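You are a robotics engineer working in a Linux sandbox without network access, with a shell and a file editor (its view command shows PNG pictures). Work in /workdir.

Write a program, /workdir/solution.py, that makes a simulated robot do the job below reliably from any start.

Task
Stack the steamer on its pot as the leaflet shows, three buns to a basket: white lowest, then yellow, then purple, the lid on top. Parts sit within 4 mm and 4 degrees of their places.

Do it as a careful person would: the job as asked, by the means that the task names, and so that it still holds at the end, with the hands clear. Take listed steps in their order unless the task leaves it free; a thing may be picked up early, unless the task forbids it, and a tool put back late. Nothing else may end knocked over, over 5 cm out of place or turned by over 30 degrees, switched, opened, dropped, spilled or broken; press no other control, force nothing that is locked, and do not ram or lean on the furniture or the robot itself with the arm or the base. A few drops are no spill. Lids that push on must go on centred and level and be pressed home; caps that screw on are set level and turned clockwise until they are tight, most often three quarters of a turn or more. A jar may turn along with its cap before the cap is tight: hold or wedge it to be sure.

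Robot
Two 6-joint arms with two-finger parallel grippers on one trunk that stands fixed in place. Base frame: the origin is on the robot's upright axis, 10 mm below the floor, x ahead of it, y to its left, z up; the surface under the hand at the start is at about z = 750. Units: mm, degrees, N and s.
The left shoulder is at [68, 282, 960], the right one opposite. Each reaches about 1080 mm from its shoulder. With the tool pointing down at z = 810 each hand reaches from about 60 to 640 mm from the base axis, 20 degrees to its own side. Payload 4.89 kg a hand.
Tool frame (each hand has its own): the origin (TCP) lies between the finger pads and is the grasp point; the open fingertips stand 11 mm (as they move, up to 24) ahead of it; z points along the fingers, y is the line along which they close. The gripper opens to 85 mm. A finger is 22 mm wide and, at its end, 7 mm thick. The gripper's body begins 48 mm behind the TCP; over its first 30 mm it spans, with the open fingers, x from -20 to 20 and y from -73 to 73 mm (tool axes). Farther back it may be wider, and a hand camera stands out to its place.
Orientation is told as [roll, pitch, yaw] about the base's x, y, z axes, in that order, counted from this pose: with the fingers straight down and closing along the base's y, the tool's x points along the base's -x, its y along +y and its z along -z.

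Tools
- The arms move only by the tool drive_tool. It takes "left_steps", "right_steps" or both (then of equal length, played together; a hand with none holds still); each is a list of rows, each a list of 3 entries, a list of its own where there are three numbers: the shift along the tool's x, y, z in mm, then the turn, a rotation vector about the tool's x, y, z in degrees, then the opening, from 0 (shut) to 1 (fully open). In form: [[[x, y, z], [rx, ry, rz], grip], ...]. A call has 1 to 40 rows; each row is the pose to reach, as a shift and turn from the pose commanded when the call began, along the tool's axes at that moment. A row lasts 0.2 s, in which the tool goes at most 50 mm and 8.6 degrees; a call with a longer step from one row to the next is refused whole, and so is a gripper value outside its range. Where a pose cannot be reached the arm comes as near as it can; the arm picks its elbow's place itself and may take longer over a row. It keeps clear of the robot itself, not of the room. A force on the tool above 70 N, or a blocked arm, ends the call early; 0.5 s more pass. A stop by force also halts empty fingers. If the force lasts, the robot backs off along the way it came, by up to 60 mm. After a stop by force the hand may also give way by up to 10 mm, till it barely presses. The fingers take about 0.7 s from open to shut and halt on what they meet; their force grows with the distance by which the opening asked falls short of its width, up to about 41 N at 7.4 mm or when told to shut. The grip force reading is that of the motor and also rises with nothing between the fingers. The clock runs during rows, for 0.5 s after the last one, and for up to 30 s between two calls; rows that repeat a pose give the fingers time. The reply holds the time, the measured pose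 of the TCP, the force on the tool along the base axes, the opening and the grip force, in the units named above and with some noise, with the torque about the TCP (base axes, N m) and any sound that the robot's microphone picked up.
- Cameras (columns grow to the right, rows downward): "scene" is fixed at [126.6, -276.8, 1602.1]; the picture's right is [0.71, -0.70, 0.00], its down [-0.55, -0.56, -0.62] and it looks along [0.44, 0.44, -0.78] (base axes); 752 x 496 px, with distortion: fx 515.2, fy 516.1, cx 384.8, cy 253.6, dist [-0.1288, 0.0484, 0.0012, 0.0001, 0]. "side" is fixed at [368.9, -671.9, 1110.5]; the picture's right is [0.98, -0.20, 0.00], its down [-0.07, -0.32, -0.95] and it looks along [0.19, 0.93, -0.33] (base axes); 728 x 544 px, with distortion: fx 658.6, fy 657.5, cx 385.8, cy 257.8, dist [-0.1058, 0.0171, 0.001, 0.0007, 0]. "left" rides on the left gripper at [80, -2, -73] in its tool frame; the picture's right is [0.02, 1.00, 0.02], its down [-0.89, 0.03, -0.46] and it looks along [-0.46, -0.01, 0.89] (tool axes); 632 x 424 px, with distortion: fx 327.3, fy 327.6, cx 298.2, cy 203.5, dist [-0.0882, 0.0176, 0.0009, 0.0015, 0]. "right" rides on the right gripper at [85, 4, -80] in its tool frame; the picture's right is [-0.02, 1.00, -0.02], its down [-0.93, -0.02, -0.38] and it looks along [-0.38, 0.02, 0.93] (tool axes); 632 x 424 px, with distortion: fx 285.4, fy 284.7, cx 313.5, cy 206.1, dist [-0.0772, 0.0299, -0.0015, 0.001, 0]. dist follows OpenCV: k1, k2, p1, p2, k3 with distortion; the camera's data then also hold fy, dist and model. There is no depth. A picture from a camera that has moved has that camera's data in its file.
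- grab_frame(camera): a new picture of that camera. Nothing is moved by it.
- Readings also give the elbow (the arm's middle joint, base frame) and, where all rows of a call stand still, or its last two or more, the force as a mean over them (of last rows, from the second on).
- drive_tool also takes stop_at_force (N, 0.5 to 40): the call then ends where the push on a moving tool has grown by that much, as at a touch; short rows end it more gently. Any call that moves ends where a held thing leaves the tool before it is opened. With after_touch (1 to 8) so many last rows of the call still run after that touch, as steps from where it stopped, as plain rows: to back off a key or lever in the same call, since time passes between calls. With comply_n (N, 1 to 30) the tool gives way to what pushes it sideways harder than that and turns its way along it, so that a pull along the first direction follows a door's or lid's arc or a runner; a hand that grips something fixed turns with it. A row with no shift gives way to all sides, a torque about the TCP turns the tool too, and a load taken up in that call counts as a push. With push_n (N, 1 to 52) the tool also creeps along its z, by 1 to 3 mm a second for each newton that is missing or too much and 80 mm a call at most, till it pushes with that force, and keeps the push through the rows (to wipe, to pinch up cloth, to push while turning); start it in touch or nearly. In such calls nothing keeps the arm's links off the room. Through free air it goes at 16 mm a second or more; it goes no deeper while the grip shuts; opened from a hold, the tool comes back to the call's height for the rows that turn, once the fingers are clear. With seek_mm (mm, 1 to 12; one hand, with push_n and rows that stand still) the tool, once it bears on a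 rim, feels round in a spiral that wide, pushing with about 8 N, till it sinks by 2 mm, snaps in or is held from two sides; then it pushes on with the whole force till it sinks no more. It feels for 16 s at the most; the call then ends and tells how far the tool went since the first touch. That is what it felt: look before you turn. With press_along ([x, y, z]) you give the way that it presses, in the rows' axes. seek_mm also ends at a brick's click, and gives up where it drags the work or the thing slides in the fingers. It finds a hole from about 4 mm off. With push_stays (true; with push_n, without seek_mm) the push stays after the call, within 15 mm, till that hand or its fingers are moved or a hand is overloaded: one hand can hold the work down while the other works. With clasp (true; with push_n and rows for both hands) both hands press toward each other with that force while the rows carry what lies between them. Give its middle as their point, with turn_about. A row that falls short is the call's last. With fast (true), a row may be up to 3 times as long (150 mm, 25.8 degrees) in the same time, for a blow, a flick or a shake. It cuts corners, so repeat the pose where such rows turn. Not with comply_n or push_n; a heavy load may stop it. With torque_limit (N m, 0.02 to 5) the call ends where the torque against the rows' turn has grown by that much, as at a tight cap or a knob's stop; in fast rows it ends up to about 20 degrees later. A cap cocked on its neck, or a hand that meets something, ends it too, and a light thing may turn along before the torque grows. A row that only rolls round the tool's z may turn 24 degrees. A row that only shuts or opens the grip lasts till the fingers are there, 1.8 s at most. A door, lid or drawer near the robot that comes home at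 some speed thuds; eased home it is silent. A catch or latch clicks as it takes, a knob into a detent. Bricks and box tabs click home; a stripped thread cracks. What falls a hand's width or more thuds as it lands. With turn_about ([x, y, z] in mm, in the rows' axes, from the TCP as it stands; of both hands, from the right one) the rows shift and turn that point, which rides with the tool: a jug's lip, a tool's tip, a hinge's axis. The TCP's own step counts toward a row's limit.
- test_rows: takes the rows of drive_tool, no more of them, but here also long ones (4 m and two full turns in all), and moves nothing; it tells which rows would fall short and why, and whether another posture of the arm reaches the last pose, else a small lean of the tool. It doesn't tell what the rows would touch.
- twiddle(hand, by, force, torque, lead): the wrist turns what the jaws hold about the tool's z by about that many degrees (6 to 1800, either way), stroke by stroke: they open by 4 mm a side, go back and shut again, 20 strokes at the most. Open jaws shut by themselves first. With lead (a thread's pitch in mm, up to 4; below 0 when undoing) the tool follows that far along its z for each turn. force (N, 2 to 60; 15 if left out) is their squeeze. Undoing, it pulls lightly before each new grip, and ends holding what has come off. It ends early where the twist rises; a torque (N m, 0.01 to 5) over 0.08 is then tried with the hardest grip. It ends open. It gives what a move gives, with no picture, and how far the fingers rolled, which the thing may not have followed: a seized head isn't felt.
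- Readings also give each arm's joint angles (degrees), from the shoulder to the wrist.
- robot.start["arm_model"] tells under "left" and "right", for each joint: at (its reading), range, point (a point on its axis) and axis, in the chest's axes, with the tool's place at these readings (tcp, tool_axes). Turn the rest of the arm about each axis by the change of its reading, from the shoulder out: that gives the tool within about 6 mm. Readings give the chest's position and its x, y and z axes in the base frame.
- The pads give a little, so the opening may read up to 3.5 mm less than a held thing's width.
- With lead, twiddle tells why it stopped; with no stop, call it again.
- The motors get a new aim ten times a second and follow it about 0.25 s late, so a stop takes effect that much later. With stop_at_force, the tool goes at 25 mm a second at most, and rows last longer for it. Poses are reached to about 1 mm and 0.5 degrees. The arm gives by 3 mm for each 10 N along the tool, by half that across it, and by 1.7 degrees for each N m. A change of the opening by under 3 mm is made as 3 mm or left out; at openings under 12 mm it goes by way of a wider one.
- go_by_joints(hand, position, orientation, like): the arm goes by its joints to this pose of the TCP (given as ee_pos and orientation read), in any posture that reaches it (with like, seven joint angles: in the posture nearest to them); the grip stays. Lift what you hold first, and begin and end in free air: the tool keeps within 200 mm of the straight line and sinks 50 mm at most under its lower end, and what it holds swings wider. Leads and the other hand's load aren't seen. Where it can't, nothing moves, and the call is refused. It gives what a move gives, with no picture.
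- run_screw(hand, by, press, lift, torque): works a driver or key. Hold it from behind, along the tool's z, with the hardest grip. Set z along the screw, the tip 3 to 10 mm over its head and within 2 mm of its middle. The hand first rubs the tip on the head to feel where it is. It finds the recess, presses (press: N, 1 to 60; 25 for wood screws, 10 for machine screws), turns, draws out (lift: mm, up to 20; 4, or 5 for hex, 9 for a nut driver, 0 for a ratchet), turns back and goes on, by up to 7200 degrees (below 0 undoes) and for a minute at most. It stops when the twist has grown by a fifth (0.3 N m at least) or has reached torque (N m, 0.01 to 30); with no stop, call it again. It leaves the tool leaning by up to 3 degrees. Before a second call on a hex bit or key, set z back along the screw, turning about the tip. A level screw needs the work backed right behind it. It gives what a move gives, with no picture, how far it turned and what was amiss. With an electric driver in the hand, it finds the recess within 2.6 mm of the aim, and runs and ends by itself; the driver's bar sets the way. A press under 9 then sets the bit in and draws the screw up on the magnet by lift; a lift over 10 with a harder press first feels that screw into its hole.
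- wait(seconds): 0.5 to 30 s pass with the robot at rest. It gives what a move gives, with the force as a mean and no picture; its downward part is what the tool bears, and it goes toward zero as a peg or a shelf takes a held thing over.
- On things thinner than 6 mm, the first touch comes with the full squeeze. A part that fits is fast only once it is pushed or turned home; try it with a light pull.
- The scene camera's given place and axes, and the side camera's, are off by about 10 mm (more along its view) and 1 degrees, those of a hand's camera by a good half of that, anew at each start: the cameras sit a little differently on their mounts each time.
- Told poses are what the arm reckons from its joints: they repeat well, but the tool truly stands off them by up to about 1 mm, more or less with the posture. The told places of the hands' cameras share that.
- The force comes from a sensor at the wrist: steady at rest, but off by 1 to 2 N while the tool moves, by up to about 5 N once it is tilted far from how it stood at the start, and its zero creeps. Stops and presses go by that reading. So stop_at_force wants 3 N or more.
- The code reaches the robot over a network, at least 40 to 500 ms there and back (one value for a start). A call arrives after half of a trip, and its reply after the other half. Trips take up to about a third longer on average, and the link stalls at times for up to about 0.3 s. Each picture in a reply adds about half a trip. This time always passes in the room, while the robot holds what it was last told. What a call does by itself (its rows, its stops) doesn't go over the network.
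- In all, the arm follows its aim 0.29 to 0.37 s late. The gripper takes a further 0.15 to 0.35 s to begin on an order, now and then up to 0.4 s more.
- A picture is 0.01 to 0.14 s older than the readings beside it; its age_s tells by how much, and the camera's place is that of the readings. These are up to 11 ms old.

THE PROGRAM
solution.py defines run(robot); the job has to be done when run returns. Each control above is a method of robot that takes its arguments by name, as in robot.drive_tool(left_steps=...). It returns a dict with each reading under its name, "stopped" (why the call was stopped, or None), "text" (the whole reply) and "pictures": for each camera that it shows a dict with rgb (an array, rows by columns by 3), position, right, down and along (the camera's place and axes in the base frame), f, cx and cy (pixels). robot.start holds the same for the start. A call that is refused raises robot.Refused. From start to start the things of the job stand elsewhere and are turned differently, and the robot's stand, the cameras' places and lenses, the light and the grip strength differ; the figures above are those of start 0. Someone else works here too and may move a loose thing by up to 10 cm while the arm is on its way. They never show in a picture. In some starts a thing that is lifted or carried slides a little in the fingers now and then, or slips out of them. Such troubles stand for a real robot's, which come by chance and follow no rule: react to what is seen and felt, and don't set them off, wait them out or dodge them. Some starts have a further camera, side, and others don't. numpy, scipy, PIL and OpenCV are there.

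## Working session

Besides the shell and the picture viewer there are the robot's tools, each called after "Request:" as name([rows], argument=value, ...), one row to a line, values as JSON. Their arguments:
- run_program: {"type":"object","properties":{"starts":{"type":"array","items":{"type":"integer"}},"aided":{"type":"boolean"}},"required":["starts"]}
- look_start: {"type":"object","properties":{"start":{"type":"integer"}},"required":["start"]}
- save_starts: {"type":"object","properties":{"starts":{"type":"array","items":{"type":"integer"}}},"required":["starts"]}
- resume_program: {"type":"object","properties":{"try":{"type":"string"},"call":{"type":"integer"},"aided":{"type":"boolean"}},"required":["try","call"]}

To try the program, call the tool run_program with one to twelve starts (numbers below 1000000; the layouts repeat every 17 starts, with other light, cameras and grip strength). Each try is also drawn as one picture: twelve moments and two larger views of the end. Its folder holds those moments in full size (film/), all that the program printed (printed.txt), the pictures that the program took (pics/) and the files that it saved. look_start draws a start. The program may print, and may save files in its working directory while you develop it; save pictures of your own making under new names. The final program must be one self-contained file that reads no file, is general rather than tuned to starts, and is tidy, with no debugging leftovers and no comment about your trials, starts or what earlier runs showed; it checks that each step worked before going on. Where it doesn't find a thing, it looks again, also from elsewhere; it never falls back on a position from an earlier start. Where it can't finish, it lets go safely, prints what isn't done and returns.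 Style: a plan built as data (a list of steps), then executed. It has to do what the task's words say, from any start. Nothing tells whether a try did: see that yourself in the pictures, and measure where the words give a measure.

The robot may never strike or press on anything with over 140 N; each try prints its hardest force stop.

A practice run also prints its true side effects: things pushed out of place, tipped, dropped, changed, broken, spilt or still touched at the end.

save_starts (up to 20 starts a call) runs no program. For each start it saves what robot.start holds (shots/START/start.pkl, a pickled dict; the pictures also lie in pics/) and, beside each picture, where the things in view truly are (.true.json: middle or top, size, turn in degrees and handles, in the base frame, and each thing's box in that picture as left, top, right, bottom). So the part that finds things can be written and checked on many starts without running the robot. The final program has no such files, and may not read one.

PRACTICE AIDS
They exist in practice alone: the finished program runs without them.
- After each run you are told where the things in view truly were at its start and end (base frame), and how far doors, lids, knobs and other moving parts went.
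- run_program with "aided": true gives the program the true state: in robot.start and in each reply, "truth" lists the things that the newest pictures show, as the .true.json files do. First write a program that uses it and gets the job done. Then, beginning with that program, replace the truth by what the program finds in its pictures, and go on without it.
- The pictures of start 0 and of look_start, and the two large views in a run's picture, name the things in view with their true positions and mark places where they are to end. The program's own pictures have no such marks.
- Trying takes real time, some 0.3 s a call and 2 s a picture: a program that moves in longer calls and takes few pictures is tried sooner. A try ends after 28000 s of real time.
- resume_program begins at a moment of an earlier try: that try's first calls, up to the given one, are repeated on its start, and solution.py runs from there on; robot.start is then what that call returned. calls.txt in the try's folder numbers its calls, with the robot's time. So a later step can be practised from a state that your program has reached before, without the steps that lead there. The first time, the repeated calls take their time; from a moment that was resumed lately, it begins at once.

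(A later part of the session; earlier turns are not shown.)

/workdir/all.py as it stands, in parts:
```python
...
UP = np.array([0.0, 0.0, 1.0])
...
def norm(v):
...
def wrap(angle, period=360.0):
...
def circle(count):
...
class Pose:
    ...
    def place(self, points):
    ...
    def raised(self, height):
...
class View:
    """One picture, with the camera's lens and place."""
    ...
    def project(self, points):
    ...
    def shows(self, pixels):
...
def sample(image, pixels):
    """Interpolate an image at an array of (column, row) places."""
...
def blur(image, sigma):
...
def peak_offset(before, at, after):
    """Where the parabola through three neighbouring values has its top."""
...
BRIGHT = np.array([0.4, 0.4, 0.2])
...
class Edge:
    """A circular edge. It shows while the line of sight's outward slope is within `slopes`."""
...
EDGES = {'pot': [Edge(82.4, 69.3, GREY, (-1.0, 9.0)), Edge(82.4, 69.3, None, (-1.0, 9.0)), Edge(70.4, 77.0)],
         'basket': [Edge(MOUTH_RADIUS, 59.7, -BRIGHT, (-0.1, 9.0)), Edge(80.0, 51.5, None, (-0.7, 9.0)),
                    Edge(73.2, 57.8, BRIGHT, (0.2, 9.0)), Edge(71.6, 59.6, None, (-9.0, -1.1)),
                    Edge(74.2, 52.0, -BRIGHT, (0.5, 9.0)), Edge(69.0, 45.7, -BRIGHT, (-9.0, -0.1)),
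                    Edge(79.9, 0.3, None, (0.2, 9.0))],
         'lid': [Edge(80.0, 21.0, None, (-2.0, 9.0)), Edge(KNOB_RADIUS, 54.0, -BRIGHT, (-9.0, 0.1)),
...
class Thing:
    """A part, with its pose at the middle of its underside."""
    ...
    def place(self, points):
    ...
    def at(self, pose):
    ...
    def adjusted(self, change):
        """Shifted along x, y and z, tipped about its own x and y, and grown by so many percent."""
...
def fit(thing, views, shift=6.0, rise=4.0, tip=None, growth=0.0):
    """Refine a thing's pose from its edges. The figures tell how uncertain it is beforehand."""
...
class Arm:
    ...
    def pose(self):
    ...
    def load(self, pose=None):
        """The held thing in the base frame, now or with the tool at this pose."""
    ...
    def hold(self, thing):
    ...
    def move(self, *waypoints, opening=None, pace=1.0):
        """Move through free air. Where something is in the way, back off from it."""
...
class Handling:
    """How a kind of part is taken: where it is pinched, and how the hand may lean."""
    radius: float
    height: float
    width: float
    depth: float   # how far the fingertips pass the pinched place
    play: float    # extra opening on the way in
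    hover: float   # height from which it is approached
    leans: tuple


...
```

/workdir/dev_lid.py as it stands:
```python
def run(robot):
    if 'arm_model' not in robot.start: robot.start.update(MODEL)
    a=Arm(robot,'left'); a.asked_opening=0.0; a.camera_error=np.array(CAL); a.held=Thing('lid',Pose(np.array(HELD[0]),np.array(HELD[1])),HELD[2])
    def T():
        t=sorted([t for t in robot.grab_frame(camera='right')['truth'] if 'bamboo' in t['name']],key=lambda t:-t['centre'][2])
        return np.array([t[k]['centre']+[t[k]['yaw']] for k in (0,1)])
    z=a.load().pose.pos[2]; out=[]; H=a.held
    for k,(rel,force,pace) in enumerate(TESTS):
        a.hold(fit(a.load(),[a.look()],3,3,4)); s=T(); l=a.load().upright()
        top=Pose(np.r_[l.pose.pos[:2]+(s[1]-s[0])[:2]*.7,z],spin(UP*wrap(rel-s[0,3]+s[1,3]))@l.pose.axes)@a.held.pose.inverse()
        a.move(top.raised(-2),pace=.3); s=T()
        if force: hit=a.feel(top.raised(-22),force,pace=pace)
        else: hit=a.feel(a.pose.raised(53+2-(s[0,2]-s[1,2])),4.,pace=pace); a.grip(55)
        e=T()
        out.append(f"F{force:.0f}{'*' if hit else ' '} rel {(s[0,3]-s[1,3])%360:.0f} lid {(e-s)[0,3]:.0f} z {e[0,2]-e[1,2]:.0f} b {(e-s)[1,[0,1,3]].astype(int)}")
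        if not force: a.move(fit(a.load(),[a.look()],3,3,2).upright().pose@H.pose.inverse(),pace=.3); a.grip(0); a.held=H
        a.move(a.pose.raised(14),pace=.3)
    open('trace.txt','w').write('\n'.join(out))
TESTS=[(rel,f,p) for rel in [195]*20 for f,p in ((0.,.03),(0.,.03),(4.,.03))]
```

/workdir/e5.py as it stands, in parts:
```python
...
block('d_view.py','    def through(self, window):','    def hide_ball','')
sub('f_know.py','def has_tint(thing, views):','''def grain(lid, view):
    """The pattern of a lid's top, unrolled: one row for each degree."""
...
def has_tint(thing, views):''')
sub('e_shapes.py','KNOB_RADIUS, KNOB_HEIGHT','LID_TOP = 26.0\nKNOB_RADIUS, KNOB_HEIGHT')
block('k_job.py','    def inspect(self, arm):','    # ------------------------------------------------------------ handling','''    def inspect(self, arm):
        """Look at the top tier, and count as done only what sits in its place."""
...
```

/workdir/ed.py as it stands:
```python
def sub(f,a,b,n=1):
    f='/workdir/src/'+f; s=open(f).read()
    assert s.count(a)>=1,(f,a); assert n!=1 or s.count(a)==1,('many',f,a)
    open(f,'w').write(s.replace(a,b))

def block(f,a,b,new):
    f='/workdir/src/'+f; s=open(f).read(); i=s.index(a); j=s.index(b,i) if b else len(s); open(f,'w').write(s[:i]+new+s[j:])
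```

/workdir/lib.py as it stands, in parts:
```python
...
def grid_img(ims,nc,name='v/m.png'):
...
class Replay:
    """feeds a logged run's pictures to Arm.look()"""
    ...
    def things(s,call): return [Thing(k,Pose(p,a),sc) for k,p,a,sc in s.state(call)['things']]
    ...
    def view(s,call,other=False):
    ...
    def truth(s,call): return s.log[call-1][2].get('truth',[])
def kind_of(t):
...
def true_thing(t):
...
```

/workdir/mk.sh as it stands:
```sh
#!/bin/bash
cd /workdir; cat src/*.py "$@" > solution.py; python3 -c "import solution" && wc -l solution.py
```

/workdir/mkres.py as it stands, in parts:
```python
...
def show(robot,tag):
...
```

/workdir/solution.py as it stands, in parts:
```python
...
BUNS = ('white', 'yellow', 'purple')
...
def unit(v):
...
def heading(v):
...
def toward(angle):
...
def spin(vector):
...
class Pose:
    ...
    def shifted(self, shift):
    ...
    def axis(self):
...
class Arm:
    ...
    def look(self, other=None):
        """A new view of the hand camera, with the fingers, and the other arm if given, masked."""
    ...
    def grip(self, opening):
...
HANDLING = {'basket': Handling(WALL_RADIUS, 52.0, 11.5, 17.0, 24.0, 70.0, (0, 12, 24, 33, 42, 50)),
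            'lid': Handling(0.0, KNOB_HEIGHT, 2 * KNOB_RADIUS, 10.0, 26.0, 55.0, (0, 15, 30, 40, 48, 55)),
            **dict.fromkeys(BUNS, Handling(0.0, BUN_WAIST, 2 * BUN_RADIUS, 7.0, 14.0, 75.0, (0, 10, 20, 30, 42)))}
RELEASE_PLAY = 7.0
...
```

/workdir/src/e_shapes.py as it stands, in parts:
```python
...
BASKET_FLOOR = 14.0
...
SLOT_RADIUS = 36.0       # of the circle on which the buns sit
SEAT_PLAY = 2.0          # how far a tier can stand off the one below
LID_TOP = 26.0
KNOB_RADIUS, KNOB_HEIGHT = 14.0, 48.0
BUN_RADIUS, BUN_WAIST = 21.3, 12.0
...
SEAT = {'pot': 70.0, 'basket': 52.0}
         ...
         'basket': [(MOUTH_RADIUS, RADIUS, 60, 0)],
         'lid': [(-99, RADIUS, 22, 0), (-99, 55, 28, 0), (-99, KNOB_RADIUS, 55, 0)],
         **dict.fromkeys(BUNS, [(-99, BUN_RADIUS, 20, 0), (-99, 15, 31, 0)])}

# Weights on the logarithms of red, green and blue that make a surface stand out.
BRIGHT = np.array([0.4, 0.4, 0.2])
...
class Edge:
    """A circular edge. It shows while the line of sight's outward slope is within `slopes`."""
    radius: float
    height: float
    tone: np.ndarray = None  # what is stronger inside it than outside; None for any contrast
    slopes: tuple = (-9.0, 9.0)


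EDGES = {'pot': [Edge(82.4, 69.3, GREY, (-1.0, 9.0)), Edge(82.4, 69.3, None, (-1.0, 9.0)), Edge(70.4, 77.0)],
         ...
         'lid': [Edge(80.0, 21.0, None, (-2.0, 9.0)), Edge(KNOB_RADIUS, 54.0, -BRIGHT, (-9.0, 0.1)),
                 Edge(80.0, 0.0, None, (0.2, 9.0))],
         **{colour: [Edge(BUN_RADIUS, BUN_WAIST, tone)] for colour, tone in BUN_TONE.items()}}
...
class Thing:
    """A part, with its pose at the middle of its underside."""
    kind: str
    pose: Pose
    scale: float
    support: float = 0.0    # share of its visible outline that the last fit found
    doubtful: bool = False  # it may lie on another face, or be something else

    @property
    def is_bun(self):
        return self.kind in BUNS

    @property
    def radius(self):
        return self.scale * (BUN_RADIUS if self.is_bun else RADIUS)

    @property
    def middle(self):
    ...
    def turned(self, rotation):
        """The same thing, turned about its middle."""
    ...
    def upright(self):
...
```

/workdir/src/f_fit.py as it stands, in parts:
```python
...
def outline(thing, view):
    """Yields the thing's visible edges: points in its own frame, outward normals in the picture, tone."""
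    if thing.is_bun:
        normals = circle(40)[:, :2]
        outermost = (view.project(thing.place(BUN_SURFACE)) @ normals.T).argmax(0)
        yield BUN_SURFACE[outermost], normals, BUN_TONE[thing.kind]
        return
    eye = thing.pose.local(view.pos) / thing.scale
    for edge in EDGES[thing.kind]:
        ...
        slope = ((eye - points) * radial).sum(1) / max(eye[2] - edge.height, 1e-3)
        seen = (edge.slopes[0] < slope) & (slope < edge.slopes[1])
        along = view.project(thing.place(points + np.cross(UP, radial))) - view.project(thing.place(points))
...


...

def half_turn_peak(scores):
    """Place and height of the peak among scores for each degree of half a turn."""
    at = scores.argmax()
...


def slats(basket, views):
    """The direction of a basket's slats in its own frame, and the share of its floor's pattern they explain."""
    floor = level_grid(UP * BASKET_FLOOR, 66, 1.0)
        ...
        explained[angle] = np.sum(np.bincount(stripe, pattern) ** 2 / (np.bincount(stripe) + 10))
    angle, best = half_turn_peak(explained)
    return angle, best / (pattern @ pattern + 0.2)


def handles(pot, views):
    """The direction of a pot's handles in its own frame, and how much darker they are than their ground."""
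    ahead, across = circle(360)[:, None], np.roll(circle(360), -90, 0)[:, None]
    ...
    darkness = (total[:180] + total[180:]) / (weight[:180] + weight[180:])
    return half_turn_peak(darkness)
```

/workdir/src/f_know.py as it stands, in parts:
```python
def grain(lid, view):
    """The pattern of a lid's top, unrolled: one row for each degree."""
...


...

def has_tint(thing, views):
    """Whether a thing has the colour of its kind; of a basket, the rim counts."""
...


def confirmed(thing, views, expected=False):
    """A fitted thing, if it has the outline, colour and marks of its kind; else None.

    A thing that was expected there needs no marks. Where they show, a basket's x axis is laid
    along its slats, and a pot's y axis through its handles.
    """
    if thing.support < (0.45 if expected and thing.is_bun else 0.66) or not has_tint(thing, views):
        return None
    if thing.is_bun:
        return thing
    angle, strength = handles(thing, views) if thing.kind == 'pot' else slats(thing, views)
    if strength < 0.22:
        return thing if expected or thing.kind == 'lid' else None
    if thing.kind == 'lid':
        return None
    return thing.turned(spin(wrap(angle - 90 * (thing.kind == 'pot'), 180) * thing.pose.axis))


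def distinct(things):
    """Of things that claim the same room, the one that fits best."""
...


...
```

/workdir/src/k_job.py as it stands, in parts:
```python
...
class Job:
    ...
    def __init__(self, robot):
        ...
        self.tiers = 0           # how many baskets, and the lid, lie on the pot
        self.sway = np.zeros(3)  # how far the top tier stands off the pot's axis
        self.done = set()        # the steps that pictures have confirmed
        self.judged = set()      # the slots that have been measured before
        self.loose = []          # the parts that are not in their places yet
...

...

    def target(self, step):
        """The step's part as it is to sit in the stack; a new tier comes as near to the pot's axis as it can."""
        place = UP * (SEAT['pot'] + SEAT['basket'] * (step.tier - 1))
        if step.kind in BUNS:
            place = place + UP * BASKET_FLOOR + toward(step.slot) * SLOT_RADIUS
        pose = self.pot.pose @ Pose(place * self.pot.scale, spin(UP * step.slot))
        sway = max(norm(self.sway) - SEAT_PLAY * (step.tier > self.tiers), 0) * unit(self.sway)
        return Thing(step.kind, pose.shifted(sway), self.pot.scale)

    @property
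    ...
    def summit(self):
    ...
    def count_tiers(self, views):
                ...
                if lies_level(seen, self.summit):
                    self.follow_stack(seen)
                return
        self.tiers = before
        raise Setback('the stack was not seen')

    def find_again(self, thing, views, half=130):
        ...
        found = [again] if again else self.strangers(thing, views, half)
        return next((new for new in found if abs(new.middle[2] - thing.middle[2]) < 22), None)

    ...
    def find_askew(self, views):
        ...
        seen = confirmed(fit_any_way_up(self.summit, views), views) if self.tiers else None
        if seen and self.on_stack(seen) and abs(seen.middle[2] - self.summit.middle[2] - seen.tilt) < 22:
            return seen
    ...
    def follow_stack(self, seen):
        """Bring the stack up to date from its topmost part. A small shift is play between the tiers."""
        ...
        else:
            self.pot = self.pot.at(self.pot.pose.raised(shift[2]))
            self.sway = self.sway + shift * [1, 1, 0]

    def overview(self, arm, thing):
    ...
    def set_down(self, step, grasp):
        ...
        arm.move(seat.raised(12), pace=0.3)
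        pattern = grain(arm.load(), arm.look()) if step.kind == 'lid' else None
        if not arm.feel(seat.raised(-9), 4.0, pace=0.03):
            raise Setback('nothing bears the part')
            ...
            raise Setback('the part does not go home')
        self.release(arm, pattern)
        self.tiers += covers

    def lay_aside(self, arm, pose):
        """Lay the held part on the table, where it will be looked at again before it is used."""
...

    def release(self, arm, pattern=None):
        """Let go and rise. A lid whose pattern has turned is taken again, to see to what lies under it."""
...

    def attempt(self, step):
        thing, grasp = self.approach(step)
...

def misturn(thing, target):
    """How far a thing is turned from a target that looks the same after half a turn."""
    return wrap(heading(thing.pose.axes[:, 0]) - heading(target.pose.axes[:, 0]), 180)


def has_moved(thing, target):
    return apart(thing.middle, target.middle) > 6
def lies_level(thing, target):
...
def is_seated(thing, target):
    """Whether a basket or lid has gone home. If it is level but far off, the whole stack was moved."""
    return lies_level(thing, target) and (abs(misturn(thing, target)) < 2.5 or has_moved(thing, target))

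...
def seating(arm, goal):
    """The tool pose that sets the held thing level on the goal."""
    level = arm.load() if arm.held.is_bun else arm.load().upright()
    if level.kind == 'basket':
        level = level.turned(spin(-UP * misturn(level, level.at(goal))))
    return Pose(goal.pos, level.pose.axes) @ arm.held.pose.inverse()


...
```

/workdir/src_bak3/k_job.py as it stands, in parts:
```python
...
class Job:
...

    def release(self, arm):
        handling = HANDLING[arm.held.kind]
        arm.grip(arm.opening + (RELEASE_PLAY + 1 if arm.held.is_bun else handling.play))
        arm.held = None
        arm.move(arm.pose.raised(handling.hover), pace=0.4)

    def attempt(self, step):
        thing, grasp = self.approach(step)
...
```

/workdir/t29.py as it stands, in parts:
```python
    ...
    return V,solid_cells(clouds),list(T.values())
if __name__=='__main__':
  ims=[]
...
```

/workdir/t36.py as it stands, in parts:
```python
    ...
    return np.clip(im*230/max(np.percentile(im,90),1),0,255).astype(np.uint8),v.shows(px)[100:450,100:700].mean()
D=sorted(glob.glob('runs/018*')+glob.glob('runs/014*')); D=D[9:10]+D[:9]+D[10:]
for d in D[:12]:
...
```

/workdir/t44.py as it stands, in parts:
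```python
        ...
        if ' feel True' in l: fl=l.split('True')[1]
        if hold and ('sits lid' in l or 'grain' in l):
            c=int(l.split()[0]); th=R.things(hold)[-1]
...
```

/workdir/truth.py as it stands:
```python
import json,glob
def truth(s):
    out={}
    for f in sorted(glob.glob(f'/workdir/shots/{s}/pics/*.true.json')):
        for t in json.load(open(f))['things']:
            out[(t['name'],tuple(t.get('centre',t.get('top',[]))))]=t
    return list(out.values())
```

View /workdir/v/m.png

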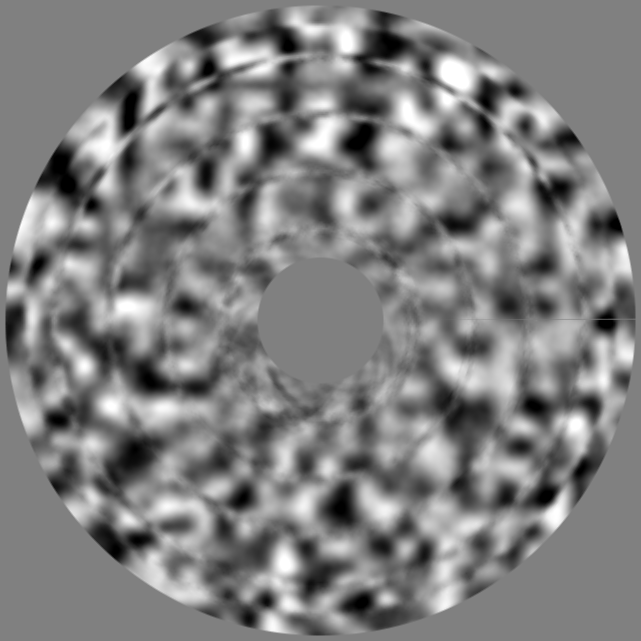

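```bash
cd /workdir && cat mkres.py; cat > mkmodel.py <<'EOF'
from lib import *
R=Replay(sys.argv[1]); c=int(sys.argv[2]); R.view(c); a=R.arms['left']; a.hold(R.things(c)[-1])
open('dev_model.py','w').write(f"\nMODEL={ {k:R.start[k] for k in ('arm_model','chest position')} }\nCAL={a.camera_error.tolist()}\nHELD={a.held.pose.pos.tolist()},{a.held.pose.axes.tolist()},{a.held.scale}\n")
EOF
python3 mkmodel.py 024_start311 319; sed -i 's/^TESTS=.*/TESTS=[(b+s*d,4.,.03) for b,s in ((162,1),(162,-1),(144,1),(180,-1),(180,1),(198,-1),(198,1),(162,1),(162,-1),(144,1),(180,-1),(180,1)) for d in range(10)]/' dev_lid.py && ./mk.sh dev_lid.py dev_model.py
```

```text
import pickle,sys,glob
st,L=pickle.load(open(glob.glob('/workdir/runs/'+sys.argv[1])[0]+'/log.pkl','rb')); a,b=int(sys.argv[2]),int(sys.argv[3])
calls=[(n,kw) for n,kw,r in L[a:b] if n=='drive_tool']
open('/workdir/solution.py','w').write('import numpy as np\nCALLS='+repr(calls)+'''
def show(robot,tag):
    T=robot.grab_frame(camera='right')['truth']
    print(tag,[(t['name'][-3:],t['centre'],t['yaw'],t['tilt']) for t in sorted([t for t in T if 'bamboo' in t['name']],key=lambda t:-t['centre'][2])[:2]])
def run(robot):
    show(robot,'start')
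    for i,(n,kw) in enumerate(CALLS):
        r=robot.drive_tool(**kw); show(robot,(i,r['left_force'],r['left_opening']))
''')
1622 solution.py
```

Request:
resume_program(try="024_start311", call=319, aided=true)

```text
start 311: the program crashed; ended at 1052 s after 301 calls; force stops 0; side effects: bs lid is still touched; picture: runs/025_start311/film.png
truly, at the start (base frame, mm): steamer pot middle [622.0, 191.0, 776.0], turned -88.0 degrees; bamboo steamer basket middle [606.0, 372.0, 774.0], turned 13.0 degrees; frozen white bun middle [428.0, -12.0, 751.0], turned -85.0 degrees; frozen white bun middle [602.0, -71.0, 760.0], turned 37.0 degrees; frozen white bun middle [586.0, -154.0, 760.0], turned 158.0 degrees; bamboo steamer basket middle [498.0, 530.0, 774.0], turned 80.0 degrees; frozen yellow bun middle [766.0, 70.0, 760.0], turned -141.0 degrees; frozen yellow bun middle [655.0, -158.0, 760.0], turned 160.0 degrees; frozen yellow bun middle [724.0, -141.0, 760.0], turned 139.0 degrees; bamboo steamer basket middle [789.0, 411.0, 774.0], turned -8.0 degrees; frozen purple bun middle [735.0, -83.0, 760.0], turned -84.0 degrees; frozen purple bun middle [664.0, -40.0, 760.0], turned 159.0 degrees; frozen purple bun middle [703.0, 56.0, 760.0], turned 114.0 degrees; bamboo steamer lid middle [739.0, 609.0, 772.0], turned -134.0 degrees; green bun board middle [668.0, -55.0, 738.0], turned -90.0 degrees; tea towel middle [740.0, -292.0, 758.0], its own corners [[710.0, -217.0, 735.0], [670.0, -294.0, 745.0], [795.0, -346.0, 756.0], [742.0, -346.0, 803.0]], 15% lying open
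truly, at the end (base frame, mm): steamer pot middle [619.0, 189.0, 776.0], turned -88.0 degrees; bamboo steamer basket middle [619.0, 187.0, 842.0], turned -88.0 degrees; frozen white bun middle [582.0, 190.0, 842.0], turned -112.0 degrees; frozen white bun middle [635.0, 221.0, 842.0], turned 12.0 degrees; frozen white bun middle [640.0, 159.0, 842.0], turned -171.0 degrees; bamboo steamer basket middle [611.0, 167.0, 958.0], turned 99.0 degrees; frozen yellow bun middle [633.0, 217.0, 898.0], turned -109.0 degrees; frozen yellow bun middle [639.0, 157.0, 898.0], turned -151.0 degrees; frozen yellow bun middle [581.0, 187.0, 898.0], turned 98.0 degrees; bamboo steamer basket middle [618.0, 186.0, 898.0], turned -88.0 degrees; frozen purple bun middle [627.0, 127.0, 955.0], turned 21.0 degrees; frozen purple bun middle [581.0, 152.0, 955.0], turned 148.0 degrees; frozen purple bun middle [632.0, 179.0, 960.0], turned 113.0 degrees; bamboo steamer lid middle [621.0, 187.0, 1021.0], turned -83.0 degrees; green bun board middle [668.0, -55.0, 738.0], turned -90.0 degrees; bun steamer leaflet middle [938.0, 76.0, 866.0], turned -90.0 degrees
Traceback (most recent call last):
  File "solution.py", line 1616, in run
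    a.move(a.pose.raised(14),pace=.3)
    ~~~~~~^^^^^^^^^^^^^^^^^^^^^^^^^^^
  File "solution.py", line 895, in move
    raise Setback(f'the {self.side} hand fell short')
<run_path>.Setback: the left hand fell short
```

```bash
cd /workdir && ls runs/025_start311 runs/025_start311/pics | head -20; sed -n 318,335p runs/025_start311/calls.txt | cut -c1-140; cat runs/025_start311/pics/$(ls runs/025_start311/pics | grep right.json | tail -1) | cut -c1-300
```

```text
runs/025_start311:
calls.txt
film
film.png
pics
printed.txt
solution.py

runs/025_start311/pics:
366_left.json
366_left.png
367_left.json
367_left.png
368_right.json
368_right.png
370_right.json
370_right.png
372_right.json
372_right.png
374_left.json
318 693.7 s drive_tool
319 694.0 s grab_frame
320 694.4 s grab_frame
321 694.9 s grab_frame
322 696.8 s drive_tool
323 697.1 s grab_frame
324 700.5 s drive_tool
325 700.9 s grab_frame
326 702.8 s drive_tool
327 703.1 s grab_frame
328 703.5 s grab_frame
329 705.1 s drive_tool
330 705.4 s grab_frame
331 708.7 s drive_tool
332 709.0 s grab_frame
333 710.8 s drive_tool
334 711.1 s grab_frame
335 711.6 s grab_frame
{"position": [704.8, -173.0, 1076.4], "right": [-0.9681, -0.2324, -0.0935], "down": [-0.2008, 0.497, 0.8442], "along": [-0.1498, 0.836, -0.5279], "f": 271.1, "cx": 315.1, "cy": 209.6, "fy": 271.4, "dist": [-0.0573, 0.0278, -0.0003, -0.0016, 0], "model": "radial", "age_s": 0.098}
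```

```bash
cd /workdir && python3 - <<'EOF'
s=open('dev_lid.py').read()
s=s.replace("        a.move(a.pose.raised(14),pace=.3)\n    open('trace.txt','w').write('\\n'.join(out))","        open('trace.txt','w').write('\\n'.join(out))\n        try: a.move(a.pose.raised(14),pace=.3)\n        except Setback: return")
s=s[:s.index('TESTS=[')]+"TESTS=[(b+d,4.,.03) for D in ((0,1,-1),(8,9,10),(7,11,2,-2)) for b in (126,144,162,180,198,180,162,144,126) for d in D]+[(b+d,4.,.03) for d in (6,-6,5,-5,3,-3,4,-4) for b in (144,162,180)]\n"
open('dev_lid.py','w').write(s)
EOF
./mk.sh dev_lid.py dev_model.py
```

```text
1623 solution.py
```

Request:
resume_program(try="024_start311", call=319, aided=true)

```text
start 311: the program ran to its end; ended at 1725 s after 798 calls; force stops 1, the hardest at 119 N; side effects: bs lid is still touched; picture: runs/026_start311/film.png
truly, at the start (base frame, mm): steamer pot middle [622.0, 191.0, 776.0], turned -88.0 degrees; bamboo steamer basket middle [606.0, 372.0, 774.0], turned 13.0 degrees; frozen white bun middle [428.0, -12.0, 751.0], turned -85.0 degrees; frozen white bun middle [602.0, -71.0, 760.0], turned 37.0 degrees; frozen white bun middle [586.0, -154.0, 760.0], turned 158.0 degrees; bamboo steamer basket middle [498.0, 530.0, 774.0], turned 80.0 degrees; frozen yellow bun middle [766.0, 70.0, 760.0], turned -141.0 degrees; frozen yellow bun middle [655.0, -158.0, 760.0], turned 160.0 degrees; frozen yellow bun middle [724.0, -141.0, 760.0], turned 139.0 degrees; bamboo steamer basket middle [789.0, 411.0, 774.0], turned -8.0 degrees; frozen purple bun middle [735.0, -83.0, 760.0], turned -84.0 degrees; frozen purple bun middle [664.0, -40.0, 760.0], turned 159.0 degrees; frozen purple bun middle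 [703.0, 56.0, 760.0], turned 114.0 degrees; bamboo steamer lid middle [739.0, 609.0, 772.0], turned -134.0 degrees; green bun board middle [668.0, -55.0, 738.0], turned -90.0 degrees; tea towel middle [740.0, -292.0, 758.0], its own corners [[710.0, -217.0, 735.0], [670.0, -294.0, 745.0], [795.0, -346.0, 756.0], [742.0, -346.0, 803.0]], 15% lying open
truly, at the end (base frame, mm): steamer pot middle [622.0, 191.0, 776.0], turned -86.0 degrees; bamboo steamer basket middle [620.0, 192.0, 842.0], turned -88.0 degrees; bamboo steamer basket middle [618.0, 195.0, 954.0], turned 92.0 degrees; bamboo steamer basket middle [618.0, 193.0, 898.0], turned -87.0 degrees; frozen purple bun middle [609.0, 200.0, 954.0], turned 174.0 degrees; bamboo steamer lid middle [619.0, 195.0, 1022.0], turned -91.0 degrees; green bun board middle [668.0, -55.0, 738.0], turned -90.0 degrees; bun steamer leaflet middle [938.0, 76.0, 866.0], turned -90.0 degrees; tea towel middle [740.0, -292.0, 758.0], its own corners [[710.0, -217.0, 735.0], [670.0, -294.0, 745.0], [795.0, -346.0, 756.0], [742.0, -346.0, 803.0]], 15% lying open; green basket board middle [677.0, 485.0, 738.0], turned -78.0 degrees
```

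```bash
cd /workdir && cat > t50.py <<'EOF'
import re,sys,glob,collections
D=collections.defaultdict(list)
for l in open(glob.glob('runs/'+sys.argv[1]+'*')[0]+'/trace.txt'):
    n=list(map(int,re.findall(r'-?\d+',l))); rel,lid,z,b=n[1],n[2],n[3],n[4:]
    D[abs((rel+9)%18-9)].append('.' if abs(lid)<2 and max(map(abs,b))<2 else f'({rel}:{lid}{b})')
for k in sorted(D): print(k,len(D[k]),''.join(D[k]))
EOF
python3 t50.py 026
```

```text
0 11 ...........
1 18 ..................
2 16 .....(164:-5[-1, 0, -1])..........
3 5 (165:-6[0, 2, -1])....
4 7 .(158:4[-1, -2, 1])..(140:0[1, -3, 0])..
5 4 ...(149:-7[-4, 5, -3])
6 7 .......
7 19 ...................
8 15 ...............
9 12 (135:0[1, 3, 2])...........
```

```bash
cd /workdir && cat > t51.py <<'EOF'
from lib import *
D=[]
for d in sorted(glob.glob('runs/018*')+glob.glob('runs/024*')+glob.glob('runs/014*')):
    R=Replay(d[5:]); L=open(d+'/trace.txt').read().split('\n'); on=False; C=[]
    for l in L:
        if ' == ' in l: on='lid' in l
        if on and ' hold ' in l: C.append((int(l.split()[0]),'hold'))
        if on and ' approach ' in l: C.append((int(l.split()[0]),'hover'))
        if 'sits lid' in l: c=int(l.split()[0]); C+=[(k,'over') for k in R.calls if k<=c][-2:]
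    C=[c for c in C if c[1]!='over'][:3]+[c for c in C if c[1]=='over'][:2]
    for c,tag in C:
        v=R.view(c); t=[t for t in R.truth(c) if kind_of(t)=='lid'][0]
        prior=[x for x in R.things(c-1) if x.kind=='lid'] if tag!='over' else None
        th=true_thing(t); D.append((d[9:],c,tag,v,th,t['tilt'],prior[-1] if prior else None,R.things(c)[0].scale))
pickle.dump([(a,b,c,v.__dict__,(th.pose.pos,th.pose.axes,th.scale),tl,p and (p.pose.pos,p.pose.axes,p.scale),s) for a,b,c,v,th,tl,p,s in D],open('v/lids.pkl','wb'))
rs=np.arange(16,84,.25); zs=np.arange(14,40,.5); M=np.zeros((len(zs),len(rs)))
for n,c,tag,v,th,tilt,_,_ in D:
    if tilt>0: continue
    lid=fit(th,[v],.7,.01,.01)
    for i,z in enumerate(zs):
        px=v.project(lid.place(circle(72)[:,None]*rs[:,None]+UP*z)); g=sample(v.log,px)@BRIGHT; s=v.shows(px)
        r=(np.roll(g,6,1)+np.roll(g,-6,1))/2-g; M[i]+=(np.clip(r,-.15,.15)*s).sum(0)/(s.sum(0)+5)
M/=len(D)
for i,j in zip(*np.nonzero((M==maximum_filter(M,(41,17)))&(M>.004))): print(rs[j],zs[i],M[i,j].round(3))
grid_img([cv2.resize(np.repeat((M*3000+128)[...,None],3,2),None,fx=3,fy=4)],1)
EOF
python3 t51.py
```

```text
16.0 14.0 0.013
73.75 21.5 0.057
81.0 21.5 0.065
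65.5 26.5 0.036
51.5 31.0 0.027
37.5 34.0 0.034
23.5 35.0 0.048
16.0 39.5 0.032
```

```bash
cd /workdir && cat > t52.py <<'EOF'
from lib import *
from multiprocessing import Pool
def mk(d): v=View.__new__(View); v.__dict__=d; return v
D=[(a,b,c,mk(v),Thing('lid',Pose(*th[:2]),th[2]),tl,p and Thing('lid',Pose(*p[:2]),p[2]),s) for a,b,c,v,th,tl,p,s in pickle.load(open('v/lids.pkl','rb'))]
base=EDGES['lid'][:3]
VAR={'base':[],'g1':[Edge(73.1,21.5,BRIGHT,(-.9,9))],'g2':[Edge(73.1,21.5,BRIGHT,(-.9,9)),Edge(64.9,26.5,BRIGHT,(-.9,9))],'g1o':[Edge(74.4,21.5,-BRIGHT,(-.9,9))],
 'g1+37':[Edge(73.1,21.5,BRIGHT,(-.9,9)),Edge(36.9,34,BRIGHT,(-.9,9))]}
def one(a):
    k,i=a; EDGES['lid']=base+VAR[k]; n,c,tag,v,th,tilt,p,s=D[i]; rng=np.random.default_rng(i)
    g=replace(th,scale=s).adjusted(rng.standard_normal(6)*[1,1,1.5,1,1,0])
    f=max(fit(g,[v],2.5,2.5,2.5),fit(g,[v],6,6,9),key=lambda t:t.support) if tag=='hold' else fit(g,[v],4,3)
    return [norm((f.pose.pos-th.pose.pos)[:2]),(f.pose.pos-th.pose.pos)[2],abs(f.tilt-tilt),f.support]
def sv(d):
    R=Replay(d[5:]); C=R.calls[18:24]; V=[R.view(c,True) for c in C]; t=[t for c in C for t in R.truth(c) if kind_of(t)=='lid'][0]; o=[]
    B=[true_thing(t) for c in C for t in R.truth(c) if kind_of(t)=='basket'][:2]
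    for k in VAR:
        EDGES['lid']=base+VAR[k]; o.append([fit(true_thing(t),V).support,max(fit(replace(b,kind='lid').at(b.pose.raised(40)),V).support for b in B)])
    return o
if __name__=='__main__':
  with Pool(6) as P:
    for k in VAR:
        E=np.array(P.map(one,[(k,i) for i in range(len(D))]))
        for tag in('hold','hover','over'):
            e=E[[d[2]==tag for d in D]]; print(k,tag,len(e),'mean',e.mean(0),'max',abs(e[:,:3]).max(0),'minsup',e[:,3].min().round(2))
    S=np.array(P.map(sv,sorted(glob.glob('runs/018*')+glob.glob('runs/024*')))); print('survey min',S[...,0].min(0),'mean',S[...,0].mean(0),'false',S[...,1].max(0))
EOF
nproc; OMP_NUM_THREADS=1 python3 t52.py
```

```text
2
base hold 45 mean [ 1.16 -0.11  0.75  0.95] max [4.24 9.58 6.49] minsup 0.86
base hover 30 mean [0.96 0.39 0.46 0.9 ] max [3.47 2.47 2.07] minsup 0.72
base over 46 mean [0.75 0.53 0.35 0.93] max [1.74 2.47 0.68] minsup 0.77
g1 hold 45 mean [1.03 0.58 0.52 0.88] max [ 4.3  11.3   2.06] minsup 0.71
g1 hover 30 mean [0.88 0.42 0.39 0.74] max [2.04 2.33 1.98] minsup 0.63
g1 over 46 mean [0.75 0.36 0.44 0.64] max [2.03 2.35 4.23] minsup 0.56
g2 hold 45 mean [1.03 0.7  0.63 0.87] max [2.45 2.18 2.17] minsup 0.6
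g2 hover 30 mean [0.91 0.38 0.53 0.75] max [2.1  2.35 2.4 ] minsup 0.63
g2 over 46 mean [0.74 0.4  0.53 0.66] max [1.78 2.34 2.61] minsup 0.56
g1o hold 45 mean [0.97 0.93 0.43 0.91] max [2.94 9.11 0.91] minsup 0.68
g1o hover 30 mean [0.9  0.66 0.29 0.87] max [2.06 2.63 0.51] minsup 0.75
g1o over 46 mean [0.78 0.69 0.41 0.81] max [1.7  2.62 0.74] minsup 0.72
g1+37 hold 45 mean [1.05 0.85 0.57 0.85] max [4.3  7.13 1.03] minsup 0.67
g1+37 hover 30 mean [1.   0.4  0.7  0.74] max [2.86 2.31 1.7 ] minsup 0.61
g1+37 over 46 mean [0.75 0.49 0.78 0.66] max [1.88 2.45 1.7 ] minsup 0.48
survey min [0.77 0.56 0.48 0.64 0.43] mean [0.92 0.64 0.55 0.73 0.52] false [0.8  0.79 0.58 0.63 0.63]
```

```bash
cd /workdir && cat > e6.py <<'EOF'
from ed import *
sub('e_shapes.py','''    slopes: tuple = (-9.0, 9.0)
''','''    slopes: tuple = (-9.0, 9.0)
    reach: float = math.inf  # from how far it can be made out
''')
sub('e_shapes.py','''Edge(80.0, 0.0, None, (0.2, 9.0))],''','''Edge(80.0, 0.0, None, (0.2, 9.0)), Edge(74.4, 21.5, -BRIGHT, (-0.9, 9.0), 225),
                 Edge(66.1, 26.5, -BRIGHT, (-0.9, 9.0), 225)],''')
sub('f_fit.py','seen = (edge.slopes[0] < slope) & (slope < edge.slopes[1])','seen = (edge.slopes[0] < slope) & (slope < edge.slopes[1]) & (norm(eye) < edge.reach)')
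sub('e_shapes.py','LID_TOP = 26.0\n','LID_DOME = {23.5: 35.0, 37.5: 34.0, 51.5: 31.0, 65.5: 26.5, 74.0: 21.5}  # radius: height\n')
sub('e_shapes.py','(-99, 55, 28, 0)','(-99, 58, 30, 0)')
EOF
python3 e6.py; cat > t53.py <<'EOF'
from t52 import *
def pattern(lid,view,R,A):
    """fleck contrast at radii R, angles A (+ each turn)"""
    pixels=view.project(lid.place(circle(360)[:,None]*R[:,None]+UP*np.interp(R,list(LID_DOME),list(LID_DOME.values()))[:,None]))
    grey=sample(blur(view.log@BRIGHT,1.0),pixels); seen=view.shows(pixels)
    side=[np.roll(grey,k,0) for k in(-7,7)]; seen=seen&np.roll(seen,7,0)&np.roll(seen,-7,0)
    return np.clip(grey-(side[0]+side[1])/2,-.05,.05)*seen,seen
VAR['new']=EDGES['lid'][3:]
E=np.array([one(('new',i)) for i in range(len(D))])
for tag in('hold','hover','over'):
    e=E[[d[2]==tag for d in D]]; print(tag,len(e),'mean',e.mean(0),'max',abs(e[:,:3]).max(0),'minsup',e[:,3].min().round(2))
R=np.arange(28.,73.); tot=0; w=0; F=[]
for n,c,tag,v,th,tilt,p,s in D:
    lid=fit(replace(th,scale=s),[v],1,1,2); F.append(lid); a,b=pattern(lid,v,R,0); tot=tot+a; w=w+b
M=tot/w; M3=np.vstack([M]*3); pk=[]
for sgn in(1,-1):
    X=sgn*M3; i,j=np.nonzero((X==maximum_filter(X,(7,9)))[360:720]); o=np.argsort(-sgn*M[i,j])
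    # spread evenly: best two of each 30 degree sector
    for sec in range(12): pk+=[(int(R[j[k]]),int(i[k]),sgn) for k in o if i[k]//30==sec][:2]
pk=np.array(pk); print(abs(M[pk[:,1],pk[:,0]-28]).mean())
for s in(1,-1): print(sorted([(int(a),int(r)) for r,a,g in pk if g==s]))
out=[]
for (n,c,tag,v,th,tilt,p,s),lid in zip(D,F):
    a,b=pattern(lid,v,pk[:,0]*1.,0); idx=(np.arange(360)[:,None]+pk[:,1])%360; col=np.arange(len(pk))
    sc=(a[idx,col]*pk[:,2]).sum(1)/np.sqrt(b[idx,col].sum(1)+3)/a[b].std(); k=sc.argmax()
    out.append((tag=='hold',wrap(k+peak_offset(sc[k-1],sc[k],sc[k-359])),sc[k],np.roll(sc,-k)[8:-8].max()))
out=np.array(out)
for h in(1,0): o=out[out[:,0]==h]; print('err',o[:,1].mean().round(2),o[:,1].std().round(2),abs(o[:,1]).max().round(1),'peak',o[:,2].min().round(1),o[:,2].mean().round(1),'second',o[:,3].max().round(1))
EOF
python3 t53.py
```

```text
hold 45 mean [1.   0.62 0.56 0.87] max [2.46 2.16 1.76] minsup 0.67
hover 30 mean [0.9  0.55 0.34 0.82] max [2.08 2.47 0.64] minsup 0.75
over 46 mean [0.75 0.53 0.35 0.93] max [1.74 2.47 0.68] minsup 0.77
0.04514030461780285
[(23, 70), (26, 55), (36, 61), (40, 55), (73, 44), (85, 55), (98, 59), (104, 34), (121, 46), (131, 59), (151, 43), (158, 54), (186, 45), (201, 71), (214, 62), (220, 70), (249, 49), (255, 56), (299, 70), (299, 71), (300, 63), (313, 70), (337, 69), (339, 55)]
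[(0, 71), (21, 58), (32, 56), (43, 62), (81, 42), (82, 71), (92, 56), (113, 46), (126, 40), (144, 62), (153, 33), (159, 42), (208, 63), (208, 71), (229, 72), (234, 47), (262, 56), (263, 69), (283, 69), (284, 48), (307, 70), (323, 41), (331, 68), (345, 57)]
err 2.86 19.26 130.6 peak 2.5 6.9 second 3.7
err 0.02 0.33 0.7 peak 3.8 10.1 second 3.4
```

```bash
cd /workdir && cat > e7.py <<'EOF'
from ed import *
block('f_know.py','def grain(lid, view):','def has_tint','')
sub('e_shapes.py','''# Weights on the log''','''# The turn after which a part fits as before. At turns in between, the lid tends to catch and jump.
PERIOD = {'pot': 180.0, 'basket': 180.0, 'lid': 18.0}

# Angles and radii of the light and the dark flecks in the lid's grain.
LIGHT_FLECKS = [(23, 70), (26, 55), (36, 61), (40, 55), (73, 44), (85, 55), (98, 59), (104, 34),
                (121, 46), (131, 59), (151, 43), (158, 54), (186, 45), (201, 71), (214, 62), (220, 70),
                (249, 49), (255, 56), (299, 70), (300, 63), (313, 70), (337, 69), (339, 55)]
DARK_FLECKS = [(0, 71), (21, 58), (32, 56), (43, 62), (81, 42), (82, 71), (92, 56), (113, 46),
               (126, 40), (144, 62), (153, 33), (159, 42), (208, 63), (208, 71), (229, 72), (234, 47),
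               (262, 56), (263, 69), (283, 69), (284, 48), (307, 70), (323, 41), (331, 68), (345, 57)]

# Weights on the log''')
block('f_fit.py','def half_turn_peak','def slats','''def peak_turn(scores, least):
    """The angle of the peak among scores for each degree of a period; None if it is too low."""
    at = scores.argmax()
    return at + 2 * peak_offset(*scores.take([at - 2, at, at + 2], mode='wrap')) if scores[at] > least else None


''')
sub('f_fit.py','''"""The direction of a basket's slats in its own frame, and the share of its floor's pattern they explain."""''','''"""The direction of a basket's slats in its own frame; None if they do not show."""''')
sub('f_fit.py','''    angle, best = half_turn_peak(explained)
    return angle, best / (pattern @ pattern + 0.2)
''','''    return peak_turn(explained / (pattern @ pattern + 0.2), 0.22)
''')
sub('f_fit.py','''"""The direction of a pot's handles in its own frame, and how much darker they are than their ground."""''','''"""The direction square to a pot's dark handles in its own frame; None if they do not show."""''')
sub('f_fit.py','''    return half_turn_peak(darkness)
''','''    return peak_turn(np.roll(darkness, -90), 0.22)


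def grain(lid, views):
    """How far a lid's grain is turned in its own frame; None if it does not show."""
    angles, radii = np.transpose(LIGHT_FLECKS + DARK_FLECKS)
    signs = np.repeat([1, -1], [len(LIGHT_FLECKS), len(DARK_FLECKS)])
    heights = np.interp(radii, list(LID_DOME), list(LID_DOME.values()))
    points = circle(360)[(np.arange(360)[:, None] + angles) % 360] * radii[:, None] + UP * heights[:, None]
    total, spread = 0.0, 1e-3
    for view in views:
        pixels = view.project(lid.place(np.array([np.roll(points, k, 0) for k in (-7, 0, 7)])))
        shade = sample(blur(view.log @ BRIGHT, 1.0), pixels)
        total = total + np.clip(shade[1] - (shade[0] + shade[2]) / 2, -0.05, 0.05) * view.shows(pixels).all(0)
    return peak_turn(total @ signs / np.sqrt((total ** 2).sum(1).mean() + spread), 4.5)
''')
sub('f_fit.py','''    total, spread = 0.0, 1e-3
    for view in views:
        pixels = view.project(lid''','''    total = 0.0
    for view in views:
        pixels = view.project(lid''')
sub('f_fit.py','.mean() + spread), 4.5)','.mean() + 1e-3), 4.5)')
block('f_know.py','def confirmed','def distinct','''def confirmed(thing, views, expected=False):
    """A fitted thing, if it has the outline, colour and marks of its kind; else None.

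    A thing that was expected there needs no marks. Where they show, they tell how it is turned.
    """
    least = (0.45 if thing.is_bun else 0.6) if expected else 0.66
    if thing.support < least or not has_tint(thing, views):
        return None
    if thing.is_bun:
        return thing
    if thing.kind == 'lid' and slats(thing, views) is not None:
        return None
    angle = {'pot': handles, 'basket': slats, 'lid': grain}[thing.kind](thing, views)
    if angle is None:
        return thing if expected or thing.kind == 'lid' else None
    return thing.turned(spin(wrap(angle, PERIOD[thing.kind]) * thing.pose.axis))


''')
sub('k_job.py','''        pattern = grain(arm.load(), arm.look()) if step.kind == 'lid' else None
''','')
sub('k_job.py','''        self.release(arm, pattern)
        self.tiers += covers
''','''        self.tiers += covers
        self.release(arm)
''')
block('k_job.py','    def release(self, arm, pattern','    def attempt','''    def release(self, arm):
        handling = HANDLING[arm.held.kind]
        arm.grip(arm.opening + (RELEASE_PLAY + 1 if arm.held.is_bun else handling.play))
        arm.held = None
        arm.move(arm.pose.raised(handling.hover), pace=0.4)

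''')
block('k_job.py','def misturn','def has_moved','''def misturn(thing, target):
    return wrap(heading(thing.pose.axes[:, 0]) - heading(target.pose.axes[:, 0]), PERIOD[thing.kind])


''')
sub('k_job.py','''    return lies_level(thing, target) and (abs(misturn(thing, target)) < 2.5 or has_moved(thing, target))''','''    in_line = thing.kind == 'lid' or abs(misturn(thing, target)) < 2.5
    return lies_level(thing, target) and (in_line or has_moved(thing, target))''')
sub('k_job.py','''    level = arm.load() if arm.held.is_bun else arm.load().upright()
    if level.kind == 'basket':
        level = level.turned(spin(-UP * misturn(level, level.at(goal))))
''','''    level = arm.load()
    if not level.is_bun:
        level = level.upright()
        level = level.turned(spin(-UP * misturn(level, level.at(goal))))
''')
sub('k_job.py','''        self.sway = np.zeros(3)  # how far the top tier stands off the pot's axis
''','''        self.sway = np.zeros(3)  # how far the top tier stands off the pot's axis
        self.skew = 0.0          # how far it is turned against the pot
''')
block('k_job.py','    def target(self, step):','    @property\n    def stack','''    def target(self, step):
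        """The step's part as it is to sit in the stack; a new tier goes on the pot's axis."""
        place = UP * (SEAT['pot'] + SEAT['basket'] * (step.tier - 1))
        if step.kind in BUNS:
            place = place + UP * BASKET_FLOOR + toward(step.slot) * SLOT_RADIUS
        pose = self.pot.pose @ Pose(place * self.pot.scale, spin(UP * (self.skew if step.kind == 'lid' else step.slot)))
        return Thing(step.kind, pose.shifted(self.sway * (step.tier <= self.tiers)), self.pot.scale)

''')
sub('k_job.py','''            self.pot = self.pot.at(self.pot.pose.raised(shift[2]))
            self.sway = self.sway + shift * [1, 1, 0]
''','''            offset = self.sway + shift
            self.sway = unit(offset * [1, 1, 0]) * min(norm(offset[:2]), SEAT_PLAY)
            self.pot = self.pot.at(self.pot.pose.shifted(offset - self.sway))
''')
sub('k_job.py','''        self.follow_stack(seen)
        self.done.update(steps[:1])
''','''        self.follow_stack(seen)
        self.skew = misturn(seen, self.pot)
        self.done.update(steps[:1])
''')
sub('k_job.py','abs(new.middle[2] - thing.middle[2]) < 22','abs(new.middle[2] - thing.middle[2]) < 16')
sub('k_job.py','abs(seen.middle[2] - self.summit.middle[2] - seen.tilt) < 22','-14 < seen.middle[2] - self.summit.middle[2] - seen.tilt < 22')
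EOF
python3 e7.py; ./mk.sh; python3 lint.py solution.py; cat > t54.py <<'EOF'
from t52 import *
for tag in('hold','hover','over'):
    o=[(n,grain(fit(replace(th,scale=s),[v],2,2,2.5),[v])) for n,c,tg,v,th,tilt,p,s in D if tg==tag]
    a=np.array([wrap(x) for _,x in o if x is not None]); print(tag,[n for n,x in o if x is None],a.mean().round(2),a.std().round(2),abs(a).max().round(2))
EOF
python3 t54.py; cat > t55.py <<'EOF'
import glob,re,numpy as np,collections
W=collections.defaultdict(list)
for d in glob.glob('runs/024*')+glob.glob('runs/018*'):
    prev=''; step=''
    for l in open(d+'/trace.txt'):
        if ' == ' in l: step=l.split('==')[1].split()
        if ' hold ' in prev and ' again ' in l and step[0] in('basket','lid'): W[step[3]].append(0 if 'NONE' in l else float(l.split(']')[1].split()[0]))
        prev=l
for k in sorted(W): print(k,np.sort(W[k])[:14],np.median(W[k]))
EOF
python3 t55.py
```

```text
1606 solution.py
undefined set()
unused {'__matmul__', '__init__', '__str__'}
long []
hold ['start208', 'start208', 'start308', 'start310', 'start310'] -0.05 0.35 0.84
hover ['start208'] -0.08 0.31 0.72
over [] -0.05 0.32 0.84
1 [0.81 0.86 0.88 0.89 0.89 0.9  0.91 0.91 0.91 0.93 0.93 0.94 0.94 0.94] 0.93
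2 [0.74 0.75 0.75 0.76 0.81 0.81 0.81 0.82 0.82 0.84 0.85 0.85 0.85 0.87] 0.85
3 [0.67 0.69 0.69 0.7  0.71 0.71 0.71 0.71 0.71 0.71 0.72 0.72 0.72 0.73] 0.74
4 [0.   0.   0.   0.66 0.67 0.68 0.68 0.68 0.69 0.7  0.7  0.7  0.71 0.71] 0.72
```

```bash
cd /workdir && cat > t54.py <<'EOF'
from t52 import *
import lib
lib.peak_turn=lambda s,l:(int(wrap(s.argmax())),round(float(s.max()),1),round(float(s[[-1,0,1]].max()),1))
ims=[]
for n,c,tg,v,th,tilt,p,s in D:
    if n[5:] in('208','308','310') and tg!='over':
        f=fit(replace(th,scale=s),[v],2,2,2.5); print(n,tg,grain(f,[v]),f.pose.pos-th.pose.pos,round(f.tilt,1))
        if tg=='hold': ims.append(cv2.resize(v.rgb,None,fx=.6,fy=.6))
grid_img(ims[::2],3)
EOF
python3 t54.py
```

```text
start208 hover (0, 3.8, 3.8) [ 1.37  0.89 -0.69] 0.5
start208 hold (56, 3.2, 2.5) [ 2.44  0.1  -0.51] 0.1
start208 hold (-150, 3.0, 3.0) [ 1.93 -0.38 -0.37] 0.2
start308 hover (0, 6.5, 6.5) [0.34 1.55 0.78] 0.4
start308 hold (0, 3.6, 3.6) [1.06 0.56 1.82] 2.6
start308 hold (0, 5.7, 5.7) [-0.67  0.89  1.96] 0.2
start310 hover (0, 4.8, 4.8) [-0.1  -1.09  0.04] 0.6
start310 hold (130, 2.8, 1.6) [-0.28 -1.41  0.5 ] 0.1
start310 hold (1, 2.8, 2.8) [ 0.24 -1.26  0.22] 0.1
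```

View /workdir/v/m.png

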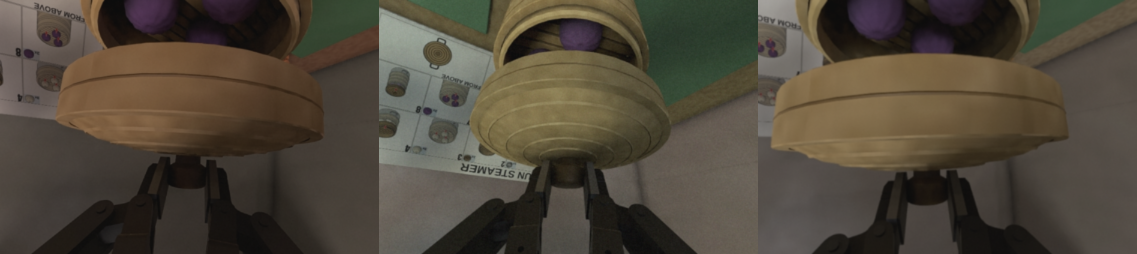

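```bash
cd /workdir && cat > t56.py <<'EOF'
from lib import *
import lib
pt=peak_turn; o=[]
for d in sorted(glob.glob('runs/018*')+glob.glob('runs/024*')+glob.glob('runs/014*')):
    R=Replay(d[5:]); C=R.calls[18:24]; V=[R.view(c,True) for c in C]; t=[t for c in C for t in R.truth(c) if kind_of(t)=='lid'][-1]
    lid=[x for x in R.things(C[-1]) if x.kind=='lid'][0]
    lib.peak_turn=lambda s,l:(pt(s,0),s.max()); a,s=grain(lid,V); o.append(f"{d[14:]}:{wrap(a+heading(lid.pose.axes[:,0])-t['yaw']):.1f}/{s:.1f}")
print(*o)
EOF
python3 t56.py
```

```text
Traceback (most recent call last):
  File "/workdir/t56.py", line 6, in <module>
    lid=[x for x in R.things(C[-1]) if x.kind=='lid'][0]
                    ~~~~~~~~^^^^^^^
  File "/workdir/lib.py", line 47, in things
    def things(s,call): return [Thing(k,Pose(p,a),sc) for k,p,a,sc in s.state(call)['things']]
                                                                      ~~~~~~~^^^^^^
  File "/workdir/lib.py", line 46, in state
    def state(s,call): return s.states[max(k for k in s.states if k<=call)]
                                       ~~~^^^^^^^^^^^^^^^^^^^^^^^^^^^^^^^^
ValueError: max() iterable argument is empty
```

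```bash
cd /workdir && sed -i 's/C=R.calls\[18:24\]/C=[c for c in R.calls if c<=min(R.states)][-6:]/' t56.py && python3 t56.py
```

```text
104:-0.2/8.7 105:0.0/9.4 111:-0.3/10.0 113:0.1/11.2 117:-0.1/12.4 118:0.2/11.0 208:-0.6/7.1 209:0.2/11.9 210:-0.4/11.7 211:-0.2/11.4 212:-0.4/10.4 214:0.0/12.8 217:-0.7/11.6 300:0.2/11.4 301:0.3/10.5 302:-0.6/11.3 303:0.3/12.5 304:0.0/12.5 305:0.3/11.1 306:0.2/12.3 307:-0.2/12.2 308:-0.0/10.7 309:0.0/10.0 310:-0.6/7.1 311:0.5/11.7
```

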